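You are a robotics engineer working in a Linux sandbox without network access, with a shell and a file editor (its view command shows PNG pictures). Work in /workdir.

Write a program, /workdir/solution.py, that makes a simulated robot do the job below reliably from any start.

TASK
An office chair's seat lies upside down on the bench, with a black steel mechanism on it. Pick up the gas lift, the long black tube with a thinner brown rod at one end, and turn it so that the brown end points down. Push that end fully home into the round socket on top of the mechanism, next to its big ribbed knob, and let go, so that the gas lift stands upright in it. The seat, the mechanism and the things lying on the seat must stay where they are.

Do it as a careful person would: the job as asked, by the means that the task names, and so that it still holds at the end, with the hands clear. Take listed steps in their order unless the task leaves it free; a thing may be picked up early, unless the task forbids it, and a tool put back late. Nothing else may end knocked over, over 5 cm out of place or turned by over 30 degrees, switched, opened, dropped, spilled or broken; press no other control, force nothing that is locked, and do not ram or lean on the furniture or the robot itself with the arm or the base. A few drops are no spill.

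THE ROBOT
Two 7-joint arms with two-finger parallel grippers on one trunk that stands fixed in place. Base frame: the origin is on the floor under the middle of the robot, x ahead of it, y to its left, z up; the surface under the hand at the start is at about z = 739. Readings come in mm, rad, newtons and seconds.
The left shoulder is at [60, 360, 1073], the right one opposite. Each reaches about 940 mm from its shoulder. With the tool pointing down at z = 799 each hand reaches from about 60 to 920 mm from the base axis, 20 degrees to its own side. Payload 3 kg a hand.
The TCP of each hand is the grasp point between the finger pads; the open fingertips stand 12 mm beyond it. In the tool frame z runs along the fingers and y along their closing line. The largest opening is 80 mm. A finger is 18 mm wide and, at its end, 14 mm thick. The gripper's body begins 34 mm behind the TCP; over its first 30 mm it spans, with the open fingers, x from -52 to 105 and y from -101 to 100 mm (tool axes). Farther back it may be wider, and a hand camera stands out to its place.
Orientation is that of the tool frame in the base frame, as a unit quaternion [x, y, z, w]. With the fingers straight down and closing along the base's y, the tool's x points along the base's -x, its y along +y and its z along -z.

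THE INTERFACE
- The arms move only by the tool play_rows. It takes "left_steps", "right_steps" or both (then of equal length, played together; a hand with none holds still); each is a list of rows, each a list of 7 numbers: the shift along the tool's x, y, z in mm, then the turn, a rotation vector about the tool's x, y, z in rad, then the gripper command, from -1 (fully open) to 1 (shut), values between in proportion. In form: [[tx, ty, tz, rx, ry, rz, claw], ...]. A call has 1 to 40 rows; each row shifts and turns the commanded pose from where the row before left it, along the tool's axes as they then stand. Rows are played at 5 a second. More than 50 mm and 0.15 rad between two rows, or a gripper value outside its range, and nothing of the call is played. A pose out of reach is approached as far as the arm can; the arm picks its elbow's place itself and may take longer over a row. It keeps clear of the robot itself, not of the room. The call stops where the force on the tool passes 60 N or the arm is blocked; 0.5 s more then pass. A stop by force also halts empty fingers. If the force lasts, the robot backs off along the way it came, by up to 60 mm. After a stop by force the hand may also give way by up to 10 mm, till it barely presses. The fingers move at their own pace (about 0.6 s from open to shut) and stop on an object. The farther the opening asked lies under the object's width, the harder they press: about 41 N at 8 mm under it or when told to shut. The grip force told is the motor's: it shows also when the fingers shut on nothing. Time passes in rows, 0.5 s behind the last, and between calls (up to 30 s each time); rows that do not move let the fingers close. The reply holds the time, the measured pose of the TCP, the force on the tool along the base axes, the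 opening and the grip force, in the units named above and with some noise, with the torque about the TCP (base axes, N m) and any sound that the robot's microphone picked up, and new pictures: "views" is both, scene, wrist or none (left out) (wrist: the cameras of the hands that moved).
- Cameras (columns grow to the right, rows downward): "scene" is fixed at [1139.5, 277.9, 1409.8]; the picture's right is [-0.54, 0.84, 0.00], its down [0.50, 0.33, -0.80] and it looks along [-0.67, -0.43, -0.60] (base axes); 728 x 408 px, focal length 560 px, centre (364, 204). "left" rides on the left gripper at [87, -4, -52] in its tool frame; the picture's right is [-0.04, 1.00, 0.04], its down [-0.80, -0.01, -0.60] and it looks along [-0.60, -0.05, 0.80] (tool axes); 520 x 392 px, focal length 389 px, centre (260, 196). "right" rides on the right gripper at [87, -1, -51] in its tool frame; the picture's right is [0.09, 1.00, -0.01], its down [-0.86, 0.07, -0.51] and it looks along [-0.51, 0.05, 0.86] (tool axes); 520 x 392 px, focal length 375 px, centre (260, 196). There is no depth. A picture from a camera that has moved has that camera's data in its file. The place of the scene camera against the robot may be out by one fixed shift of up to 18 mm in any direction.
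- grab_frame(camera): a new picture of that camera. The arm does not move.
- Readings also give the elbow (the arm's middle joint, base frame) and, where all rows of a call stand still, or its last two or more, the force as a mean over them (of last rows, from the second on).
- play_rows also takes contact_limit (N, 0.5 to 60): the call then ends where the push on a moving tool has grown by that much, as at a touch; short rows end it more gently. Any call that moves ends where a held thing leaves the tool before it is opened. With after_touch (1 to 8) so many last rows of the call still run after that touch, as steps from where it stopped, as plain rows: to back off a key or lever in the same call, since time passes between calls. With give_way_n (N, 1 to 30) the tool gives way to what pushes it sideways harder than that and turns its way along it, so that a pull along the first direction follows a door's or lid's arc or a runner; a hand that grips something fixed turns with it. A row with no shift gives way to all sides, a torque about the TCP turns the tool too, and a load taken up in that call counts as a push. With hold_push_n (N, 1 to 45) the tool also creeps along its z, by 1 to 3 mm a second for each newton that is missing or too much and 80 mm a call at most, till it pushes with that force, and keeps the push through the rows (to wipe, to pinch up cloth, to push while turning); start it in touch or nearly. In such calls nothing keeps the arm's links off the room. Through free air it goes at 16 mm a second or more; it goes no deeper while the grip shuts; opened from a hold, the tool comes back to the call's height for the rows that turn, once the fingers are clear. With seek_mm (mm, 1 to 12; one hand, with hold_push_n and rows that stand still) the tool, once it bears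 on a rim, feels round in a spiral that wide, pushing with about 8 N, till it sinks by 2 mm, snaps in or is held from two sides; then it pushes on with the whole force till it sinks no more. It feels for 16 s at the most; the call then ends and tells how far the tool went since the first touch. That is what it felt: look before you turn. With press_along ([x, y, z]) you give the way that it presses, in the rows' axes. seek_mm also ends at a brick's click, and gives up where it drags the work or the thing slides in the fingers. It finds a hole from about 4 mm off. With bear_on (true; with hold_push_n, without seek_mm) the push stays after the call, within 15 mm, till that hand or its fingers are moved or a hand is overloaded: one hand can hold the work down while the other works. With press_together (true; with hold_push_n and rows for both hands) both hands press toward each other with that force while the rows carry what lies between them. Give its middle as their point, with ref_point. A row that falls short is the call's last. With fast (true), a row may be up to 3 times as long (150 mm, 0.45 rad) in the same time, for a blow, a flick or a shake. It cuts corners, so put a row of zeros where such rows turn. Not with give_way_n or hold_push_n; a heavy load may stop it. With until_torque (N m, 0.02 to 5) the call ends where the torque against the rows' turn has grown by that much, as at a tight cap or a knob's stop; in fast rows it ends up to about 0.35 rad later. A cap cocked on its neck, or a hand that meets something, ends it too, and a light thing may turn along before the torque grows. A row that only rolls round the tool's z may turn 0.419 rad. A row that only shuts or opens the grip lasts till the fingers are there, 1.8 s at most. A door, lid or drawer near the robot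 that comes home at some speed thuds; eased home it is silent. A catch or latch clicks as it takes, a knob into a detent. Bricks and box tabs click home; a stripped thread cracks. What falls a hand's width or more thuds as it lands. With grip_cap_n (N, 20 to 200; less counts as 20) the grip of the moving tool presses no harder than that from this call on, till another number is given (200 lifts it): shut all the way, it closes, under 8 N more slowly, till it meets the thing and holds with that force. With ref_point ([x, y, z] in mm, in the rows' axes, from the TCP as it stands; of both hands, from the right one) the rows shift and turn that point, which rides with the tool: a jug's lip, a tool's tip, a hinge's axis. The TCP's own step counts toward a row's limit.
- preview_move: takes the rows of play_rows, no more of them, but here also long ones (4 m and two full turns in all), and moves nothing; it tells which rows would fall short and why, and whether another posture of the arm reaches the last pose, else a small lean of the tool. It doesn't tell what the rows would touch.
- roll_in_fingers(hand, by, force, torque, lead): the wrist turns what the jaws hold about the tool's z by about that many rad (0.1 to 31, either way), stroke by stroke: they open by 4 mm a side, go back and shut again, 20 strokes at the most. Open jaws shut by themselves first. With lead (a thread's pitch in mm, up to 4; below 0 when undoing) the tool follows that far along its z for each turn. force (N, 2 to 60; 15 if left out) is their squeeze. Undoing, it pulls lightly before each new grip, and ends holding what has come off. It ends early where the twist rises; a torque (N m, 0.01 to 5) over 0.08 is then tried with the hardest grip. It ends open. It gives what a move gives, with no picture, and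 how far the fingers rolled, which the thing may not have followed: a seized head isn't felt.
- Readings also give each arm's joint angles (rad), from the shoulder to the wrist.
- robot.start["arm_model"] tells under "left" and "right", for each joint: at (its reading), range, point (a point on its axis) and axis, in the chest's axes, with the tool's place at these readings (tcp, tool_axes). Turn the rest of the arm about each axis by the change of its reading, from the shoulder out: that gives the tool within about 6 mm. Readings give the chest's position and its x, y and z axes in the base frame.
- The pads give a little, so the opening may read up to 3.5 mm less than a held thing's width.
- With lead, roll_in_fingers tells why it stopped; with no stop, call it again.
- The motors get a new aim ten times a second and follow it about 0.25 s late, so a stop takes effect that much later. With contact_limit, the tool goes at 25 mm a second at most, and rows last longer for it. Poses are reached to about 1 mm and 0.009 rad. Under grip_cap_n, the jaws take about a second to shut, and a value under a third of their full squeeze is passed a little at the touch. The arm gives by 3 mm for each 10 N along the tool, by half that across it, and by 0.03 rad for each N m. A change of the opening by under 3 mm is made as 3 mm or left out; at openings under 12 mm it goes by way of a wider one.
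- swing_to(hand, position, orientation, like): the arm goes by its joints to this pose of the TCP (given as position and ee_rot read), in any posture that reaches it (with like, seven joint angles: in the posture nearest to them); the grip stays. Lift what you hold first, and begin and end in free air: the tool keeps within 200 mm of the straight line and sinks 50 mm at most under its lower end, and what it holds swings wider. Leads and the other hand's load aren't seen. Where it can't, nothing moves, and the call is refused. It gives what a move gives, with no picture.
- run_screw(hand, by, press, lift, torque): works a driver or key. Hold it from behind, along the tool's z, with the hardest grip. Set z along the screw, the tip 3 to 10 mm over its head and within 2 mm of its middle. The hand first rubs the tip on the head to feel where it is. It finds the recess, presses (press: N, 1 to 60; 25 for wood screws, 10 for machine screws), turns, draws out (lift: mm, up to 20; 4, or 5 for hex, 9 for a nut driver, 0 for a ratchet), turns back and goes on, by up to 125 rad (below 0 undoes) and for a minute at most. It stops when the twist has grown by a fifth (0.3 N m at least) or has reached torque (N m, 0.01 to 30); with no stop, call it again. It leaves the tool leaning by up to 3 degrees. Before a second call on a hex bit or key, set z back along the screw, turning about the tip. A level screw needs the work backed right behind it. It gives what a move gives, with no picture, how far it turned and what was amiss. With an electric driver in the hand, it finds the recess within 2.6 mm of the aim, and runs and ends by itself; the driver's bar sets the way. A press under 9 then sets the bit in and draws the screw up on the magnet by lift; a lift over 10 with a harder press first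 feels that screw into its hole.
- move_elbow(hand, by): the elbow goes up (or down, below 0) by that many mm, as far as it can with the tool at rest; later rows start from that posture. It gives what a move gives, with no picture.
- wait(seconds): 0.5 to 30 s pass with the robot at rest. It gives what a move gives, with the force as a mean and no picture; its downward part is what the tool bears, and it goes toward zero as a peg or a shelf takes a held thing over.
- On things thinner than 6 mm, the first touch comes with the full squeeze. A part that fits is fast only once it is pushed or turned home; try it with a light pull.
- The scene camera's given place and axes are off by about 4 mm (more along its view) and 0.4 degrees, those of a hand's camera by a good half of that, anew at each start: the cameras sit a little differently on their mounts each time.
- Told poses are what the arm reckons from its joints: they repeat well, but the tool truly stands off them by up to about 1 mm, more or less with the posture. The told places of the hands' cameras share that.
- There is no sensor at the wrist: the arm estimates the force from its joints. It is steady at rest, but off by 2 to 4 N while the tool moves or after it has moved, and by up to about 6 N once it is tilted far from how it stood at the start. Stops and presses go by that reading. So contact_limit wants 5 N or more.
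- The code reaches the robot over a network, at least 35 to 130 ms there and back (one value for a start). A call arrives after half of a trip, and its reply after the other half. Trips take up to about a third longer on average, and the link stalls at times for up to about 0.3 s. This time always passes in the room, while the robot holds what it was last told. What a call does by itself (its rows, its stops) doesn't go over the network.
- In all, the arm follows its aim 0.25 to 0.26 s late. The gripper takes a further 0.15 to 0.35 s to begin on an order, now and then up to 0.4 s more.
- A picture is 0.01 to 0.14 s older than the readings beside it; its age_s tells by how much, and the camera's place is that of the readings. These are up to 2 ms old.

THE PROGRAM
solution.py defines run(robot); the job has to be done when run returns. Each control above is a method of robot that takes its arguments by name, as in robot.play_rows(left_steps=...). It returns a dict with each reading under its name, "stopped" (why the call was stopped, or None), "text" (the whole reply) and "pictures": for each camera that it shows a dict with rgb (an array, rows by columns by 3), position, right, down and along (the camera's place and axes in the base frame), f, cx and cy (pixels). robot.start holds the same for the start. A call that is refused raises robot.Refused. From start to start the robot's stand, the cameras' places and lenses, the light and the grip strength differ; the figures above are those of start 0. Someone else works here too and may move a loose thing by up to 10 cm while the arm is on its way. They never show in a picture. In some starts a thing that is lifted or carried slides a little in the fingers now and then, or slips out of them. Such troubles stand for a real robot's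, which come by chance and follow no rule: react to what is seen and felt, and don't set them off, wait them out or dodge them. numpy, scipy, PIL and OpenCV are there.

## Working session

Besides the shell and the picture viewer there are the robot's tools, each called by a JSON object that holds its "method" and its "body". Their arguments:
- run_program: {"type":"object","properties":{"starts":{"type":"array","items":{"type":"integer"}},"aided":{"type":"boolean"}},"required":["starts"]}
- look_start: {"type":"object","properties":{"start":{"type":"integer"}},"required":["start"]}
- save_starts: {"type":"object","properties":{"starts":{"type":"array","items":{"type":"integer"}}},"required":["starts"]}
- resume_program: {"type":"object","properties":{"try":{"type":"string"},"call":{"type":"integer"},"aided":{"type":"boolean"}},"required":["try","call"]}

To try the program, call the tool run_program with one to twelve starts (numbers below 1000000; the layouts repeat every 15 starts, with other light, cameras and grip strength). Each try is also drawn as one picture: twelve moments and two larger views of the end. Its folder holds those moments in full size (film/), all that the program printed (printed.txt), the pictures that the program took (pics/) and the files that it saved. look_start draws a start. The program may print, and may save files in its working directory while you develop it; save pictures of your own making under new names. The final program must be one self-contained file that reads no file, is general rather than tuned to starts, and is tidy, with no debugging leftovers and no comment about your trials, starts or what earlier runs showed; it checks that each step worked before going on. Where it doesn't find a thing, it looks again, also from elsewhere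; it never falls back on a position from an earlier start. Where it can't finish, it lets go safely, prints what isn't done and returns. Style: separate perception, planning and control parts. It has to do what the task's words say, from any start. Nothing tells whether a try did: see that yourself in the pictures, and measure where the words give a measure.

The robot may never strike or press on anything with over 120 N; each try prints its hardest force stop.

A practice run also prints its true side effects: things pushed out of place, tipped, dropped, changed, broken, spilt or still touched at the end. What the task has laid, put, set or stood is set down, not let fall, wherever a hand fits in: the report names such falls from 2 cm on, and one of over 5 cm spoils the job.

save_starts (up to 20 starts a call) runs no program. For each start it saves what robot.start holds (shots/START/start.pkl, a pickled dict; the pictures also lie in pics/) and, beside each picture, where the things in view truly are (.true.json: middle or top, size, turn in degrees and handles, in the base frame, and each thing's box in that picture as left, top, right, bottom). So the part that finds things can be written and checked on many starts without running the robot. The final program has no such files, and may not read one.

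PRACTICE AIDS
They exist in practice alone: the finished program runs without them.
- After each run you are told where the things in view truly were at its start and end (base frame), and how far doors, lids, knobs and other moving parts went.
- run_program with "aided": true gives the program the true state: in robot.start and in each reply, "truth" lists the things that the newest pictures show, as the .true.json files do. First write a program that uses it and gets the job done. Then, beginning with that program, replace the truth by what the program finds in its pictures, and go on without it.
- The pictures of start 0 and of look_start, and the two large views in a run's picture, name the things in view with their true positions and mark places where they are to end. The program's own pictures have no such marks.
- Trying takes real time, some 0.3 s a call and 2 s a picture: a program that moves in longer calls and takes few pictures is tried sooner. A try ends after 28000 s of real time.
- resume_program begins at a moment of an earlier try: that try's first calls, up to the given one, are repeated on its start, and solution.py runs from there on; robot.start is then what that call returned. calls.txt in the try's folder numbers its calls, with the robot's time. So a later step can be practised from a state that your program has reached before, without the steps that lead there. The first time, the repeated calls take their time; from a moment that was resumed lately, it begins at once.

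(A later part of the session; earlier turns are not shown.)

View /workdir/dev/m_scene0.png

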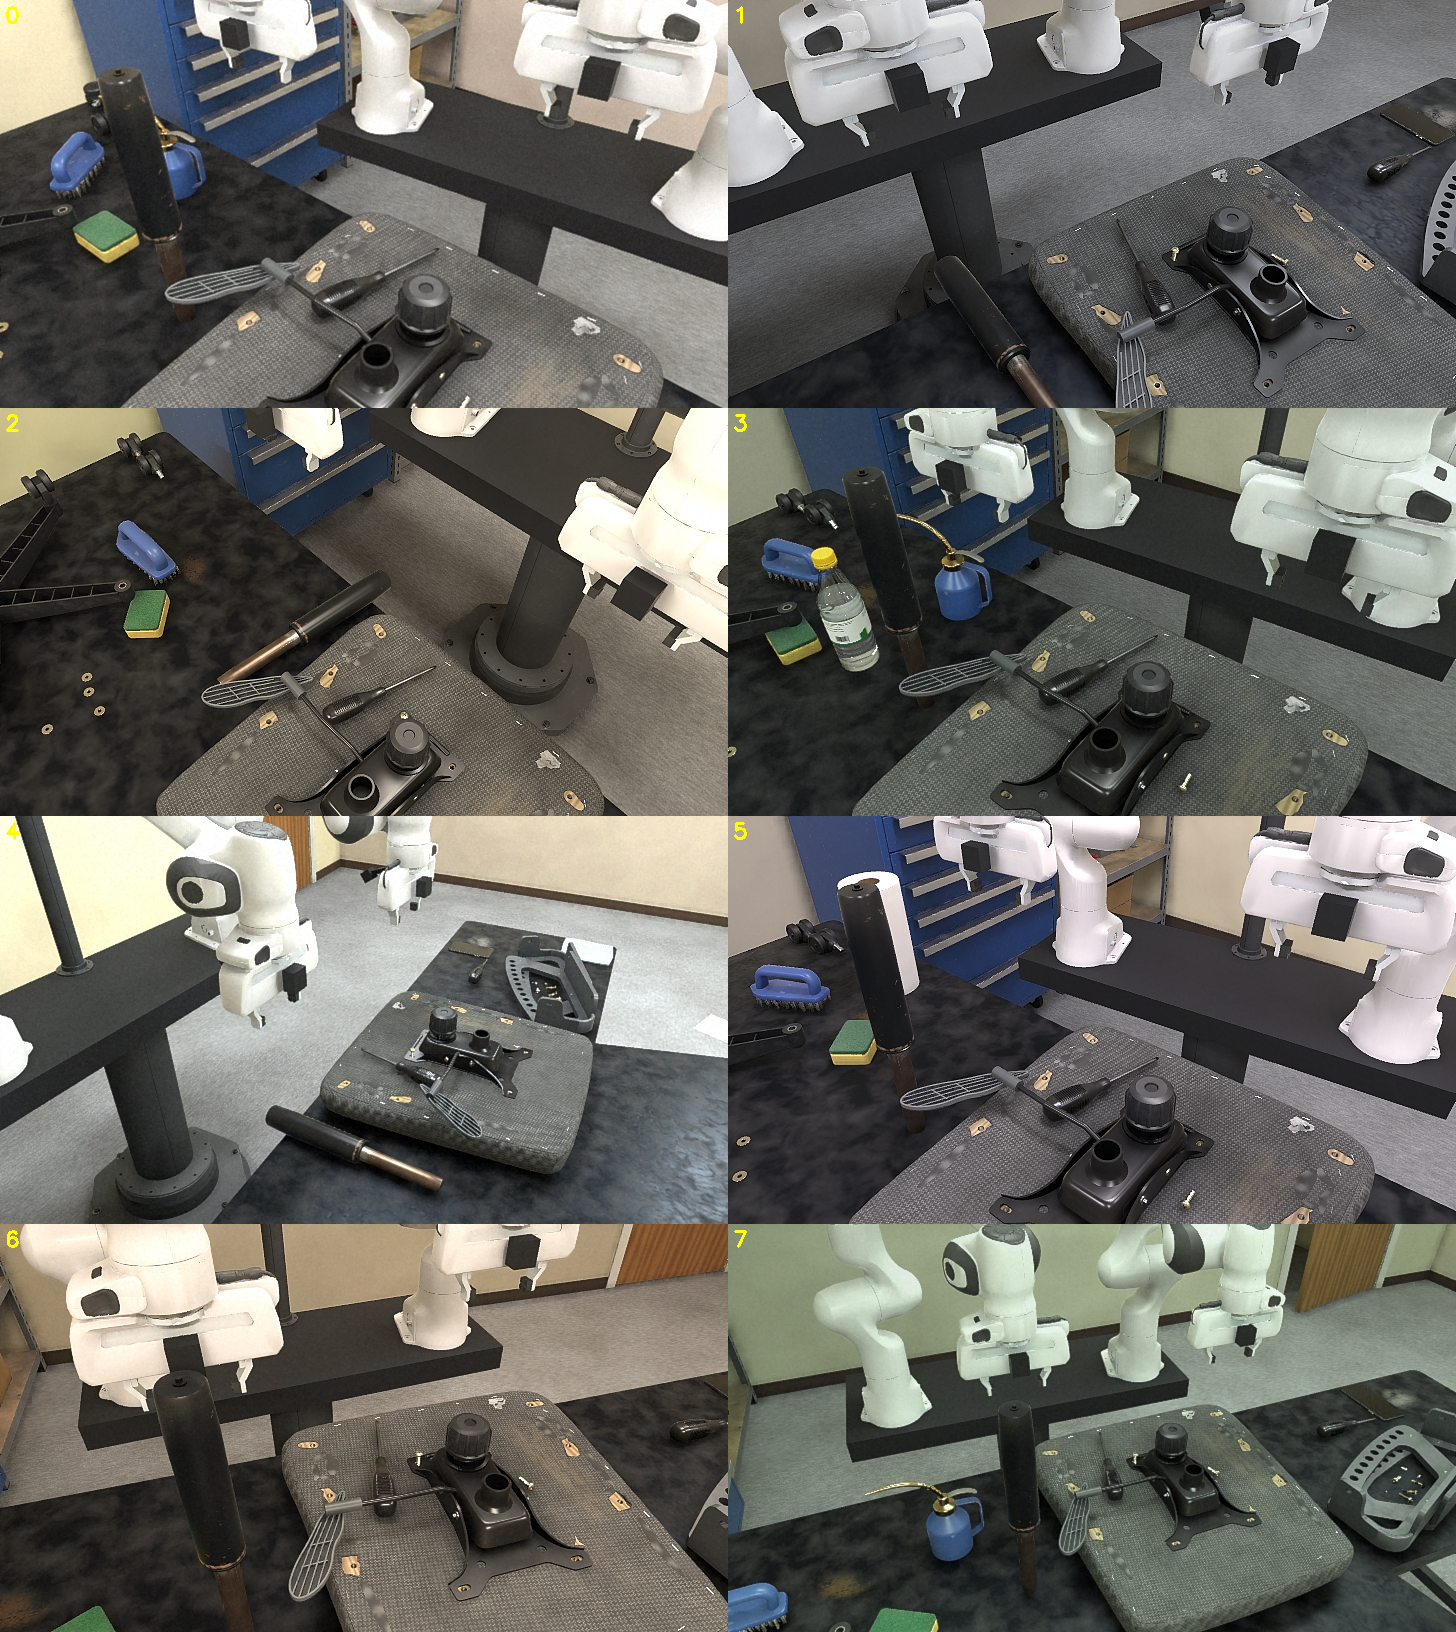

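View /workdir/dev/m_scene1.png

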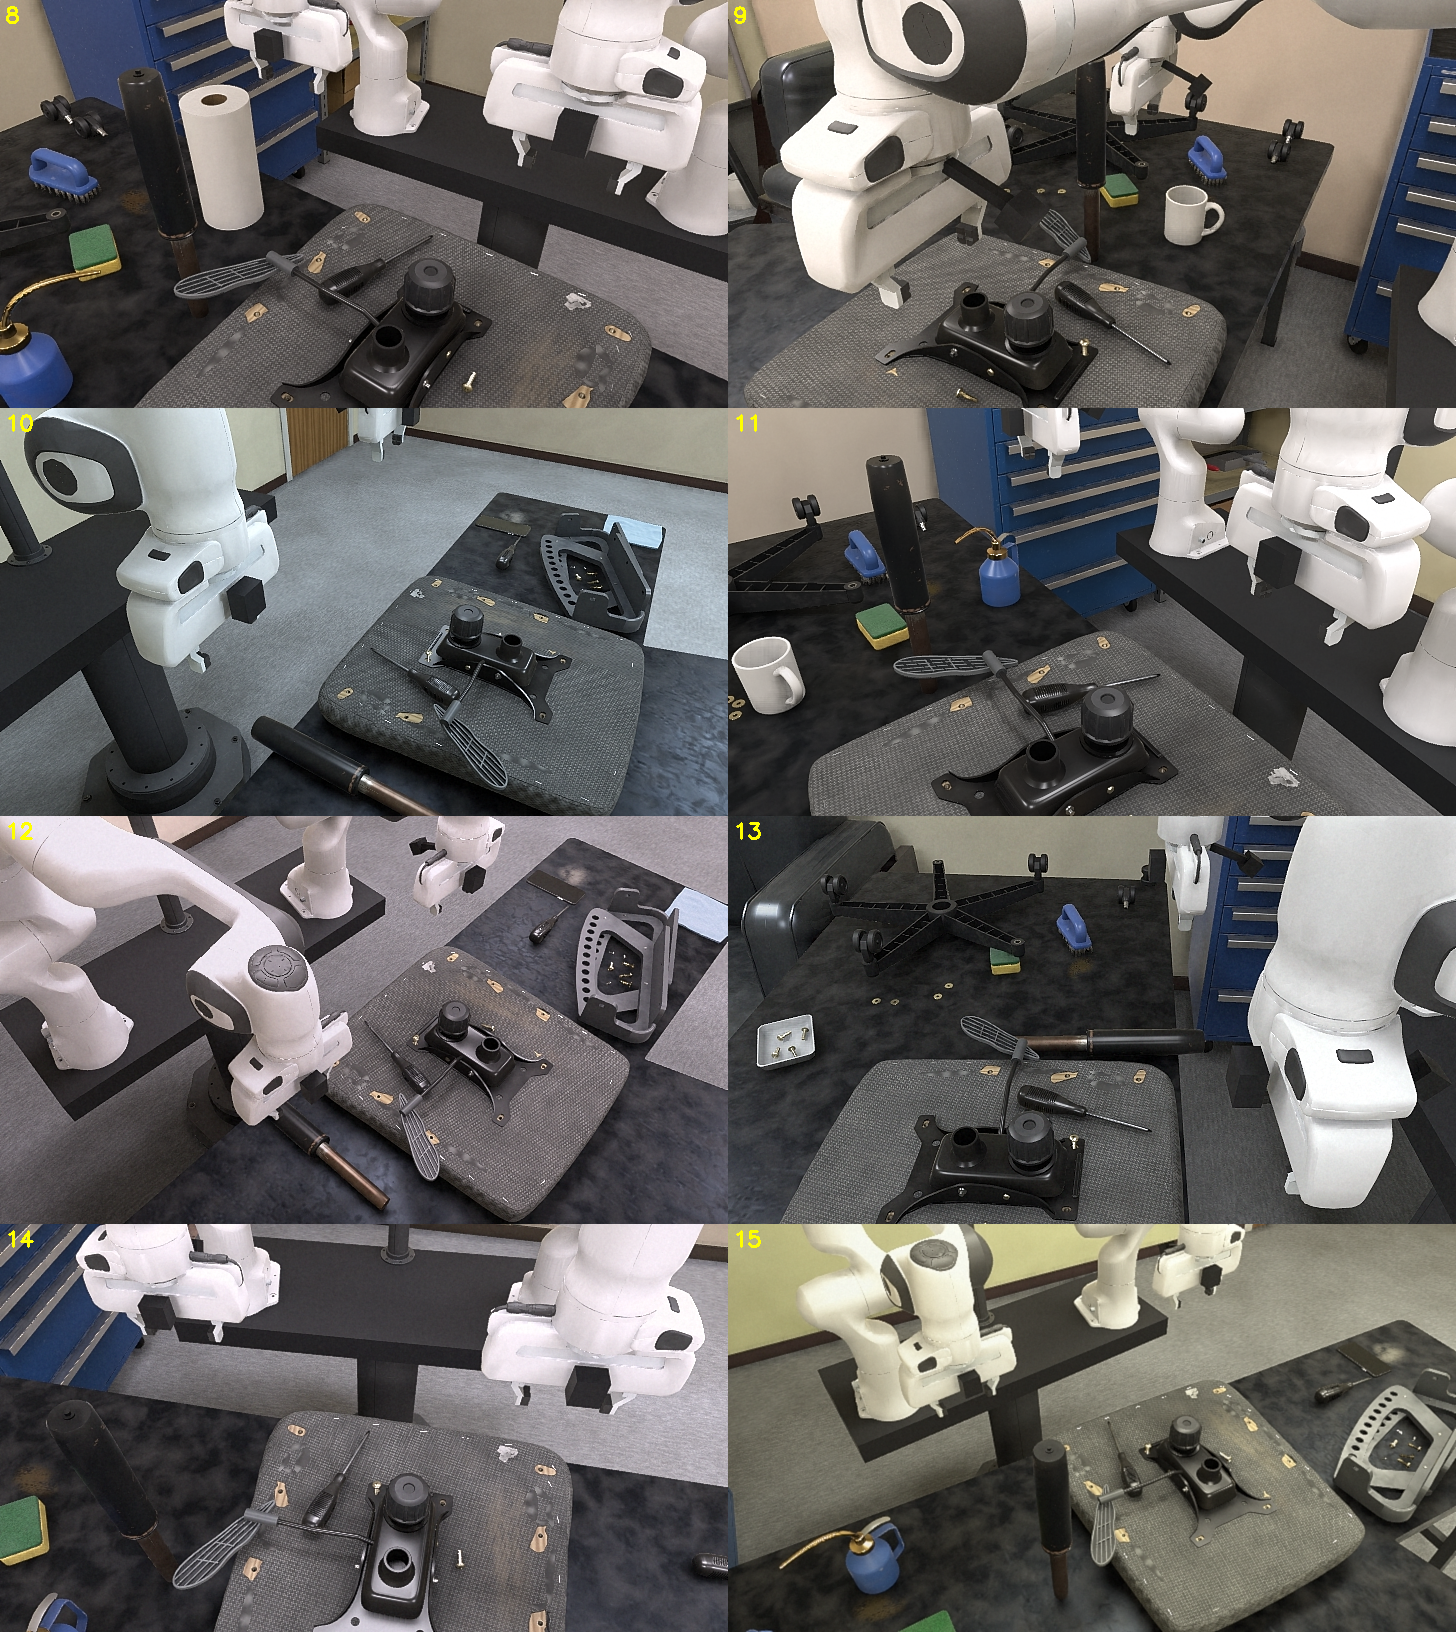

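View /workdir/dev/m_right0.png

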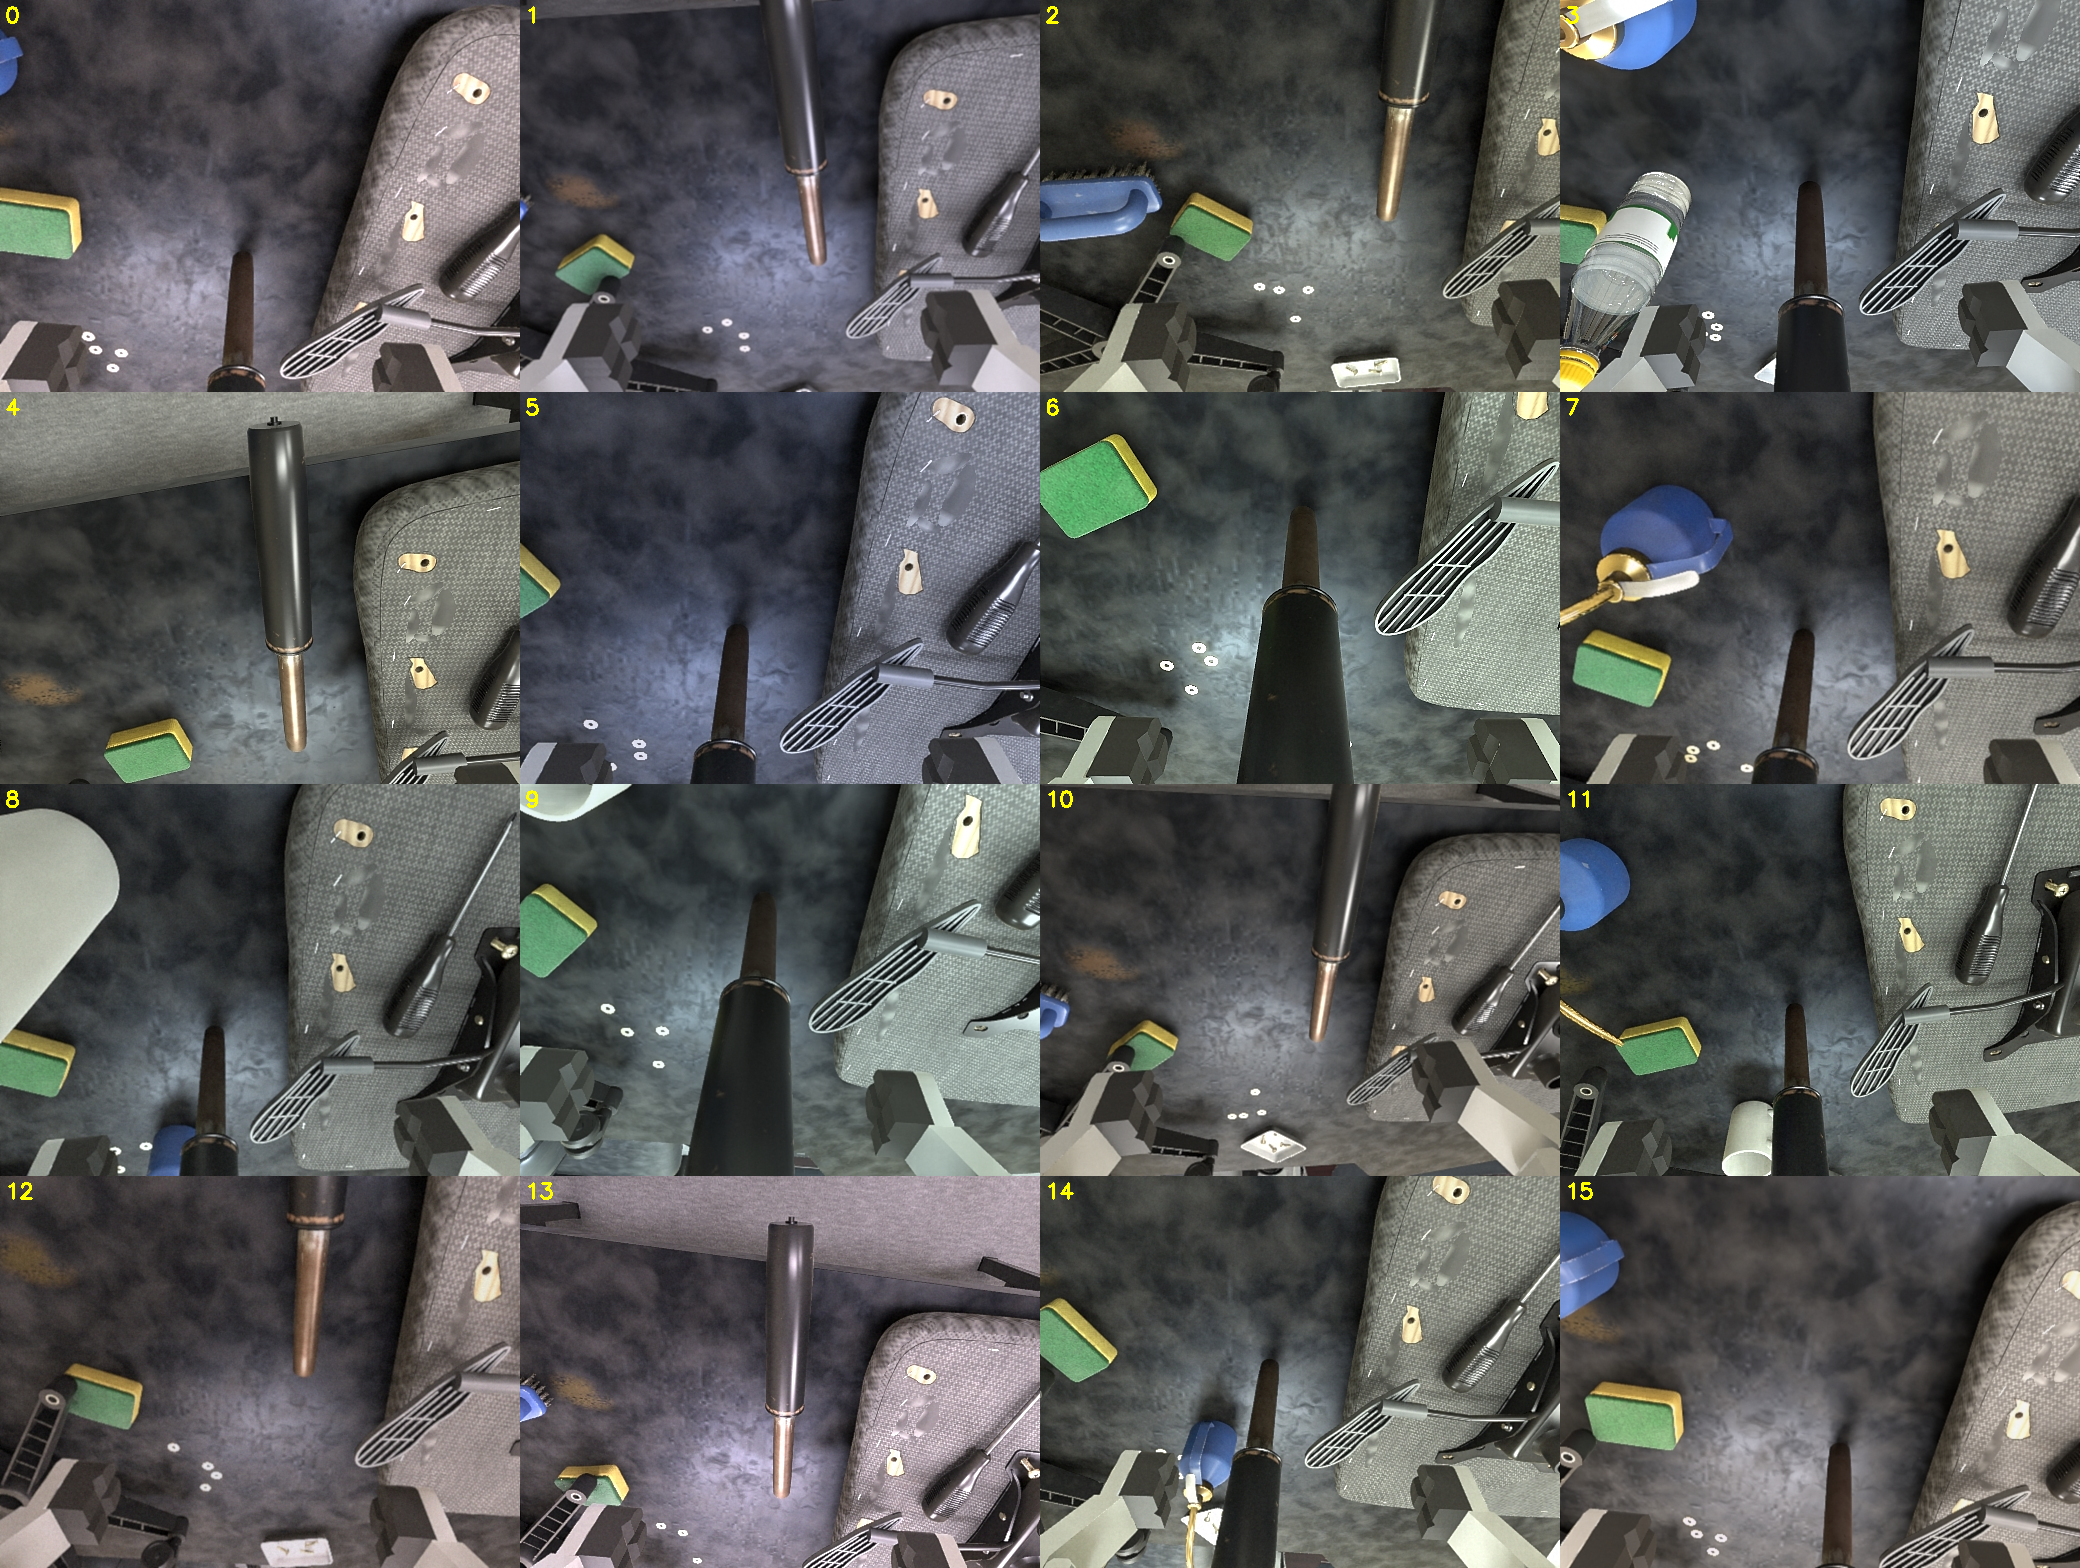

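View /workdir/dev/m_left0.png

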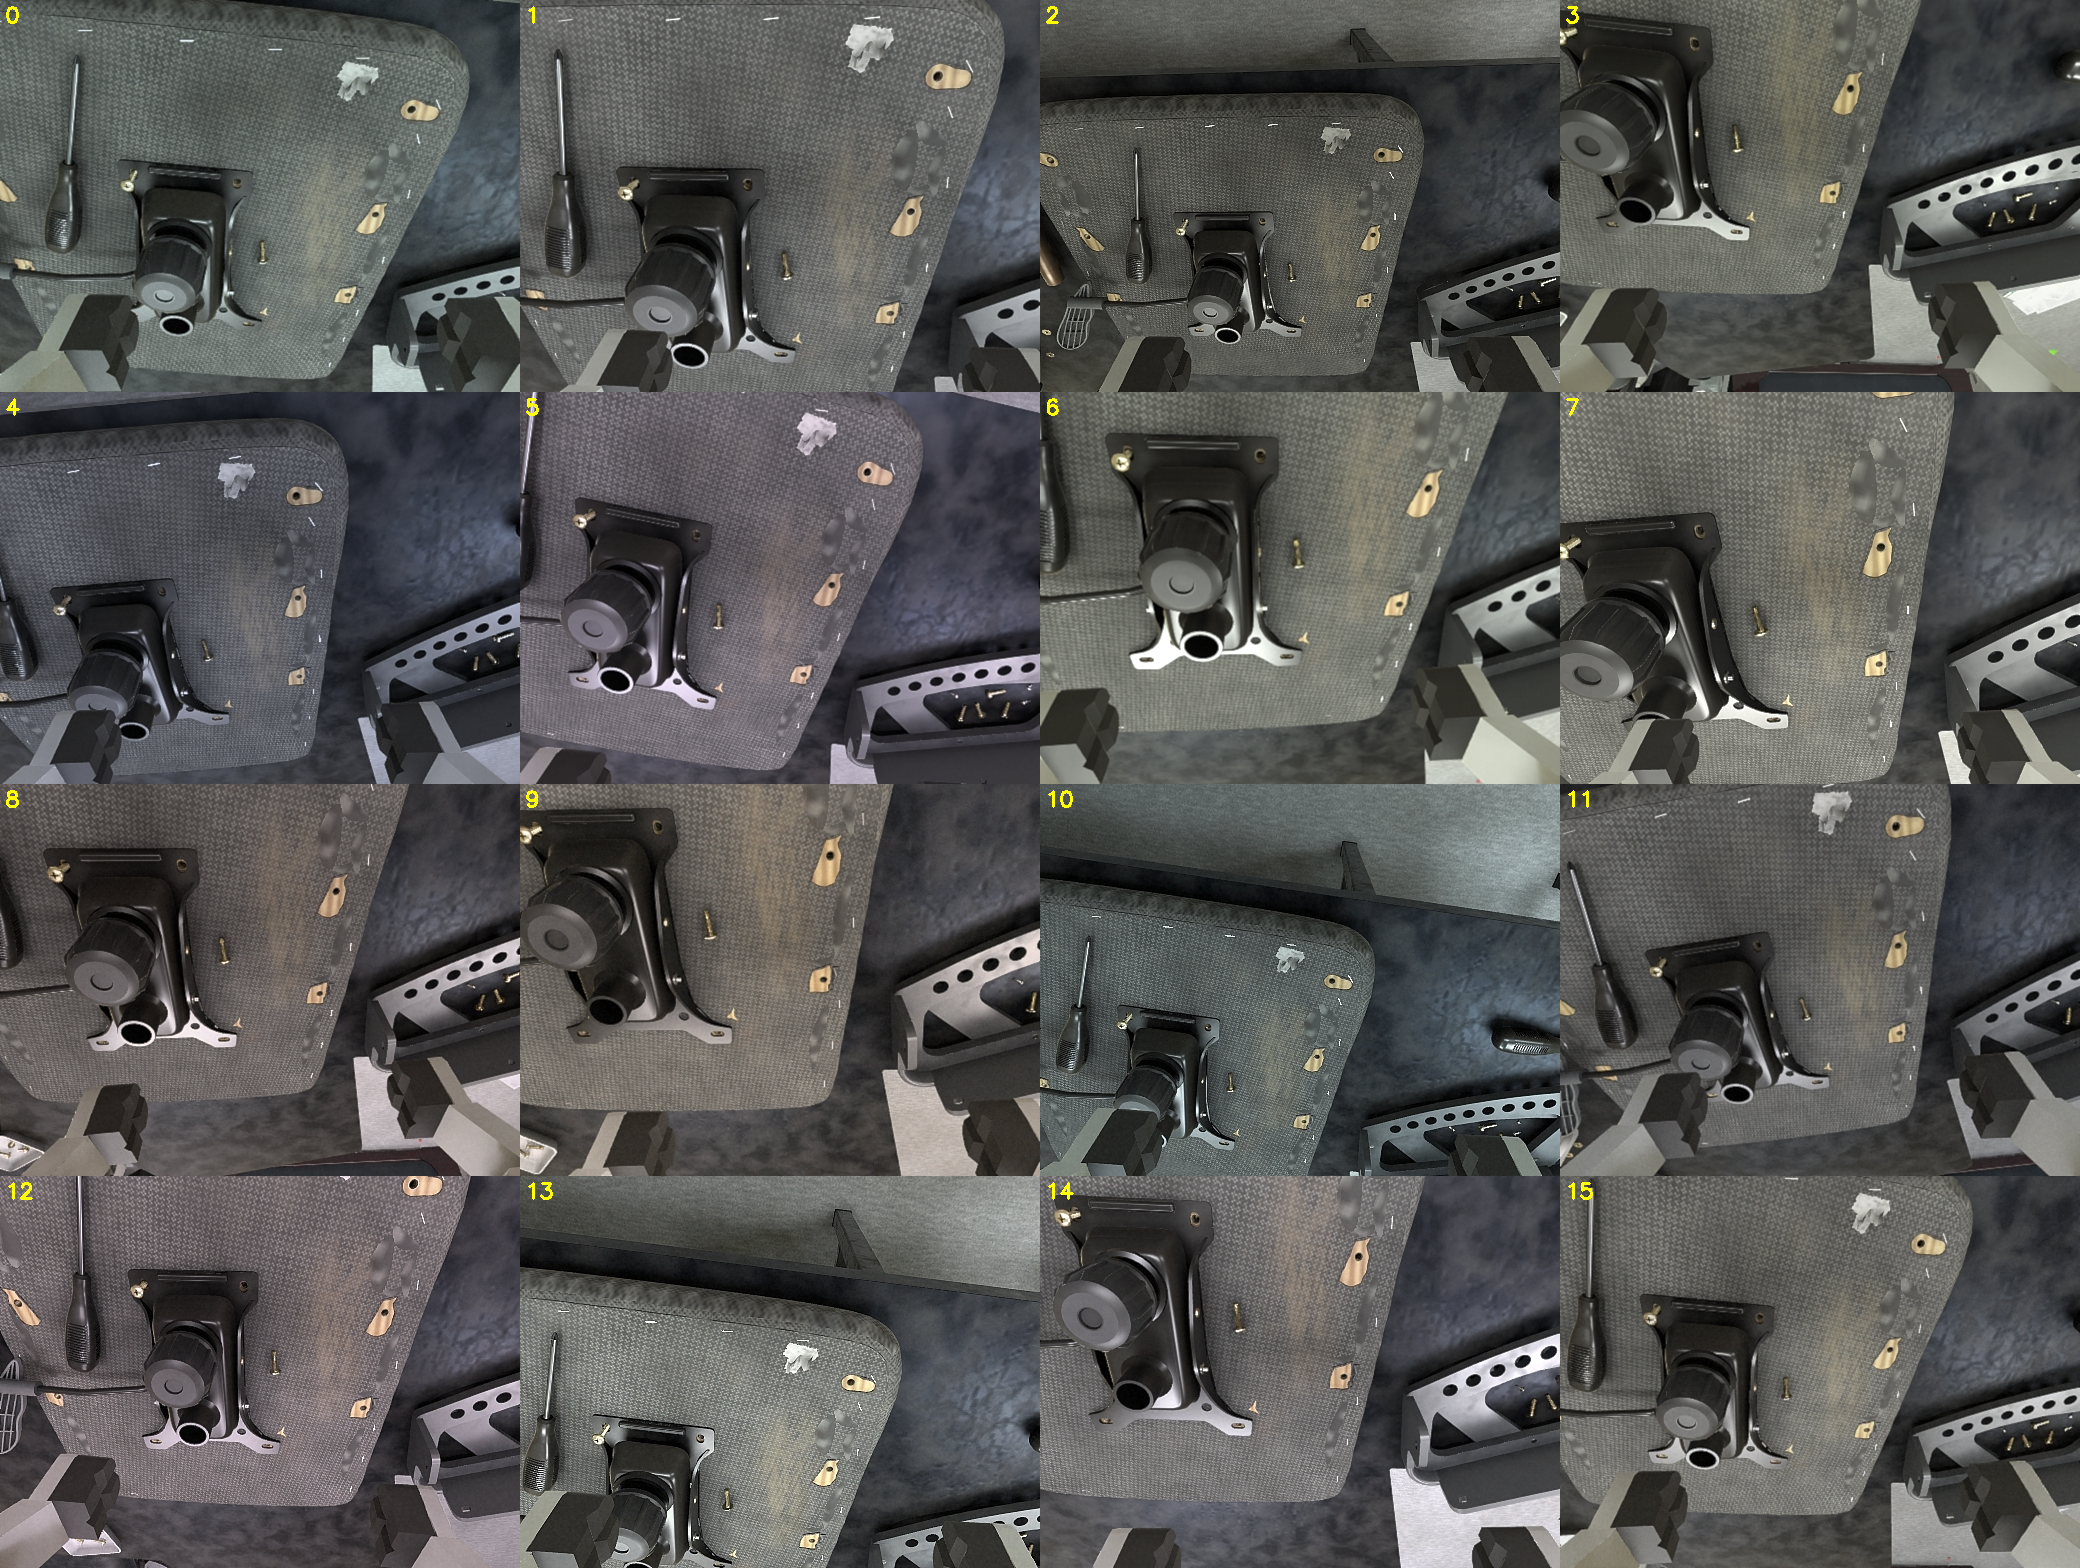

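{"method": "save_starts", "body": {"starts": [20,21,22,23,24,25,26,27,28,29,30,31,32,33,34,35,36,37,38,39]}}

```text
shots/20: start.pkl, pics/000_scene.true.json, pics/000_right.true.json, pics/000_left.true.json
shots/21: start.pkl, pics/000_scene.true.json, pics/000_right.true.json, pics/000_left.true.json
shots/22: start.pkl, pics/000_scene.true.json, pics/000_right.true.json, pics/000_left.true.json
shots/23: start.pkl, pics/000_scene.true.json, pics/000_right.true.json, pics/000_left.true.json
shots/24: start.pkl, pics/000_scene.true.json, pics/000_right.true.json, pics/000_left.true.json
shots/25: start.pkl, pics/000_scene.true.json, pics/000_right.true.json, pics/000_left.true.json
shots/26: start.pkl, pics/000_scene.true.json, pics/000_right.true.json, pics/000_left.true.json
shots/27: start.pkl, pics/000_scene.true.json, pics/000_right.true.json, pics/000_left.true.json
shots/28: start.pkl, pics/000_scene.true.json, pics/000_right.true.json, pics/000_left.true.json
shots/29: start.pkl, pics/000_scene.true.json, pics/000_right.true.json, pics/000_left.true.json
shots/30: start.pkl, pics/000_scene.true.json, pics/000_right.true.json, pics/000_left.true.json
shots/31: start.pkl, pics/000_scene.true.json, pics/000_right.true.json, pics/000_left.true.json
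start 32: the simulator could not run this start; take another
shots/33: start.pkl, pics/000_scene.true.json, pics/000_right.true.json, pics/000_left.true.json
shots/34: start.pkl, pics/000_scene.true.json, pics/000_right.true.json, pics/000_left.true.json
shots/35: start.pkl, pics/000_scene.true.json, pics/000_right.true.json, pics/000_left.true.json
shots/36: start.pkl, pics/000_scene.true.json, pics/000_right.true.json, pics/000_left.true.json
shots/37: start.pkl, pics/000_scene.true.json, pics/000_right.true.json, pics/000_left.true.json
shots/38: start.pkl, pics/000_scene.true.json, pics/000_right.true.json, pics/000_left.true.json
shots/39: start.pkl, pics/000_scene.true.json, pics/000_right.true.json, pics/000_left.true.json
```

```bash
cd /workdir; cat > dev/tr.py <<'E'
import json,pickle,glob,sys
def truth(i):
    d={}
    for c in ['scene','left','right']:
        for t in json.load(open(f'shots/{i}/pics/000_{c}.true.json'))['things']:
            d.setdefault(t['name'],t)
    return d
def start(i): return pickle.load(open(f'shots/{i}/start.pkl','rb'))
if __name__=='__main__':
  for i in sorted(range(40),key=lambda i:(i%15,i)):
    d=truth(i); s=start(i)
    g=d.get('gas lift',{}); o=d.get('gas lift outer tube',{}); m=d['chair tilt mechanism']; k=d['tilt tension knob']
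    print(i,'rod',g.get('centre'),g.get('size'),g.get('tilt'),g.get('foot_top_z'),'tube',o.get('centre'),o.get('axis'),o.get('now'),o.get('shut_open'))
    print('    mech',m['centre'],m['size'],m['yaw'],'knob',k['centre'],k['now'],'hous',d['tilt housing']['centre'],d['tilt housing']['pivot'],d['tilt housing']['now'],'R',s['right_position'],'L',s['left_position'])
E
python3 dev/tr.py
```

```text
0 rod [777.0, -290.0, 835.0] [30.0, 29.0, 191.0] 0 [739.0, 930.0] tube [777.0, -290.0, 1028.0] [0.0, 0.0, -1.0] -0.0 [0.0, 106.0]
    mech [760.0, 68.0, 840.0] [203.0, 274.0, 42.0] -97.0 knob [693.0, 76.0, 908.0] 0.0 hous [739.0, 71.0, 852.0] [783.0, 66.0, 847.0] -0.0 R [539.1, -299.0, 1068.5] L [498.8, 181.9, 1104.1]
15 rod [777.0, -290.0, 835.0] [30.0, 29.0, 191.0] 0 [739.0, 930.0] tube [777.0, -290.0, 1028.0] [0.0, 0.0, -1.0] -0.0 [0.0, 106.0]
    mech [760.0, 68.0, 840.0] [203.0, 274.0, 42.0] -97.0 knob [693.0, 76.0, 908.0] 0.0 hous [739.0, 71.0, 852.0] [783.0, 66.0, 847.0] -0.0 R [517.0, -313.3, 1067.0] L [546.3, 193.6, 1116.7]
30 rod [777.0, -291.0, 835.0] [30.0, 29.0, 191.0] 0 [739.0, 930.0] tube [777.0, -291.0, 1028.0] [0.0, 0.0, -1.0] -0.0 [0.0, 106.0]
    mech [760.0, 68.0, 840.0] [203.0, 274.0, 42.0] -97.0 knob [693.0, 76.0, 908.0] 0.0 hous [739.0, 71.0, 852.0] [783.0, 65.0, 847.0] -0.0 R [514.0, -302.3, 1068.6] L [568.4, 251.8, 1129.4]
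1 rod [727.0, -108.0, 700.0] [27.0, 27.0, 174.0] 90 [687.0, 714.0] tube [553.0, -125.0, 700.0] [1.0, 0.1, 0.0] -0.0 [0.0, 97.0]
    mech [761.0, 202.0, 768.0] [184.0, 249.0, 38.0] -90.0 knob [700.0, 202.0, 830.0] 0.0 hous [742.0, 202.0, 778.0] [783.0, 202.0, 774.0] -0.0 R [509.2, -140.6, 1021.0] L [591.8, 300.7, 967.2]
16 rod [692.0, -143.0, 750.0] [29.0, 29.0, 186.0] 90 [736.0, 764.0] tube [504.0, -144.0, 750.0] [1.0, 0.01, 0.0] -0.0 [0.0, 103.0]
    mech [731.0, 202.0, 822.0] [198.0, 267.0, 41.0] -90.0 knob [665.0, 202.0, 889.0] 0.0 hous [711.0, 202.0, 834.0] [754.0, 202.0, 829.0] -0.0 R [550.9, -152.5, 1038.0] L [524.1, 327.4, 1112.8]
31 rod [727.0, -108.0, 700.0] [27.0, 27.0, 174.0] 90 [687.0, 714.0] tube [553.0, -125.0, 700.0] [1.0, 0.1, 0.0] -0.0 [0.0, 97.0]
    mech [761.0, 202.0, 768.0] [184.0, 249.0, 38.0] -90.0 knob [700.0, 202.0, 830.0] 0.0 hous [742.0, 202.0, 778.0] [783.0, 202.0, 774.0] -0.0 R [623.9, -236.5, 1041.0] L [479.6, 295.8, 1022.4]
2 rod [735.0, -163.0, 683.0] [27.0, 26.0, 168.0] 90 [670.0, 696.0] tube [566.0, -151.0, 683.0] [1.0, -0.07, 0.0] -0.0 [0.0, 93.0]
    mech [776.0, 145.0, 748.0] [179.0, 241.0, 37.0] -91.0 knob [716.0, 146.0, 808.0] 0.0 hous [757.0, 146.0, 758.0] [797.0, 145.0, 754.0] -0.0 R [575.7, -237.4, 989.8] L [513.1, 264.5, 1014.9]
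17 rod [735.0, -163.0, 683.0] [27.0, 26.0, 168.0] 90 [670.0, 696.0] tube [566.0, -151.0, 683.0] [1.0, -0.07, 0.0] -0.0 [0.0, 93.0]
    mech [776.0, 146.0, 748.0] [179.0, 241.0, 37.0] -91.0 knob [716.0, 147.0, 808.0] 0.0 hous [757.0, 146.0, 758.0] [796.0, 145.0, 754.0] -0.0 R [533.7, -203.3, 1022.4] L [486.7, 295.1, 1023.3]Traceback (most recent call last):
  File "/workdir/dev/tr.py", line 11, in <module>
    d=truth(i); s=start(i)
  File "/workdir/dev/tr.py", line 5, in truth
    for t in json.load(open(f'shots/{i}/pics/000_{c}.true.json'))['things']:
                       ~~~~^^^^^^^^^^^^^^^^^^^^^^^^^^^^^^^^^^^^^
FileNotFoundError: [Errno 2] No such file or directory: 'shots/32/pics/000_scene.true.json'
```

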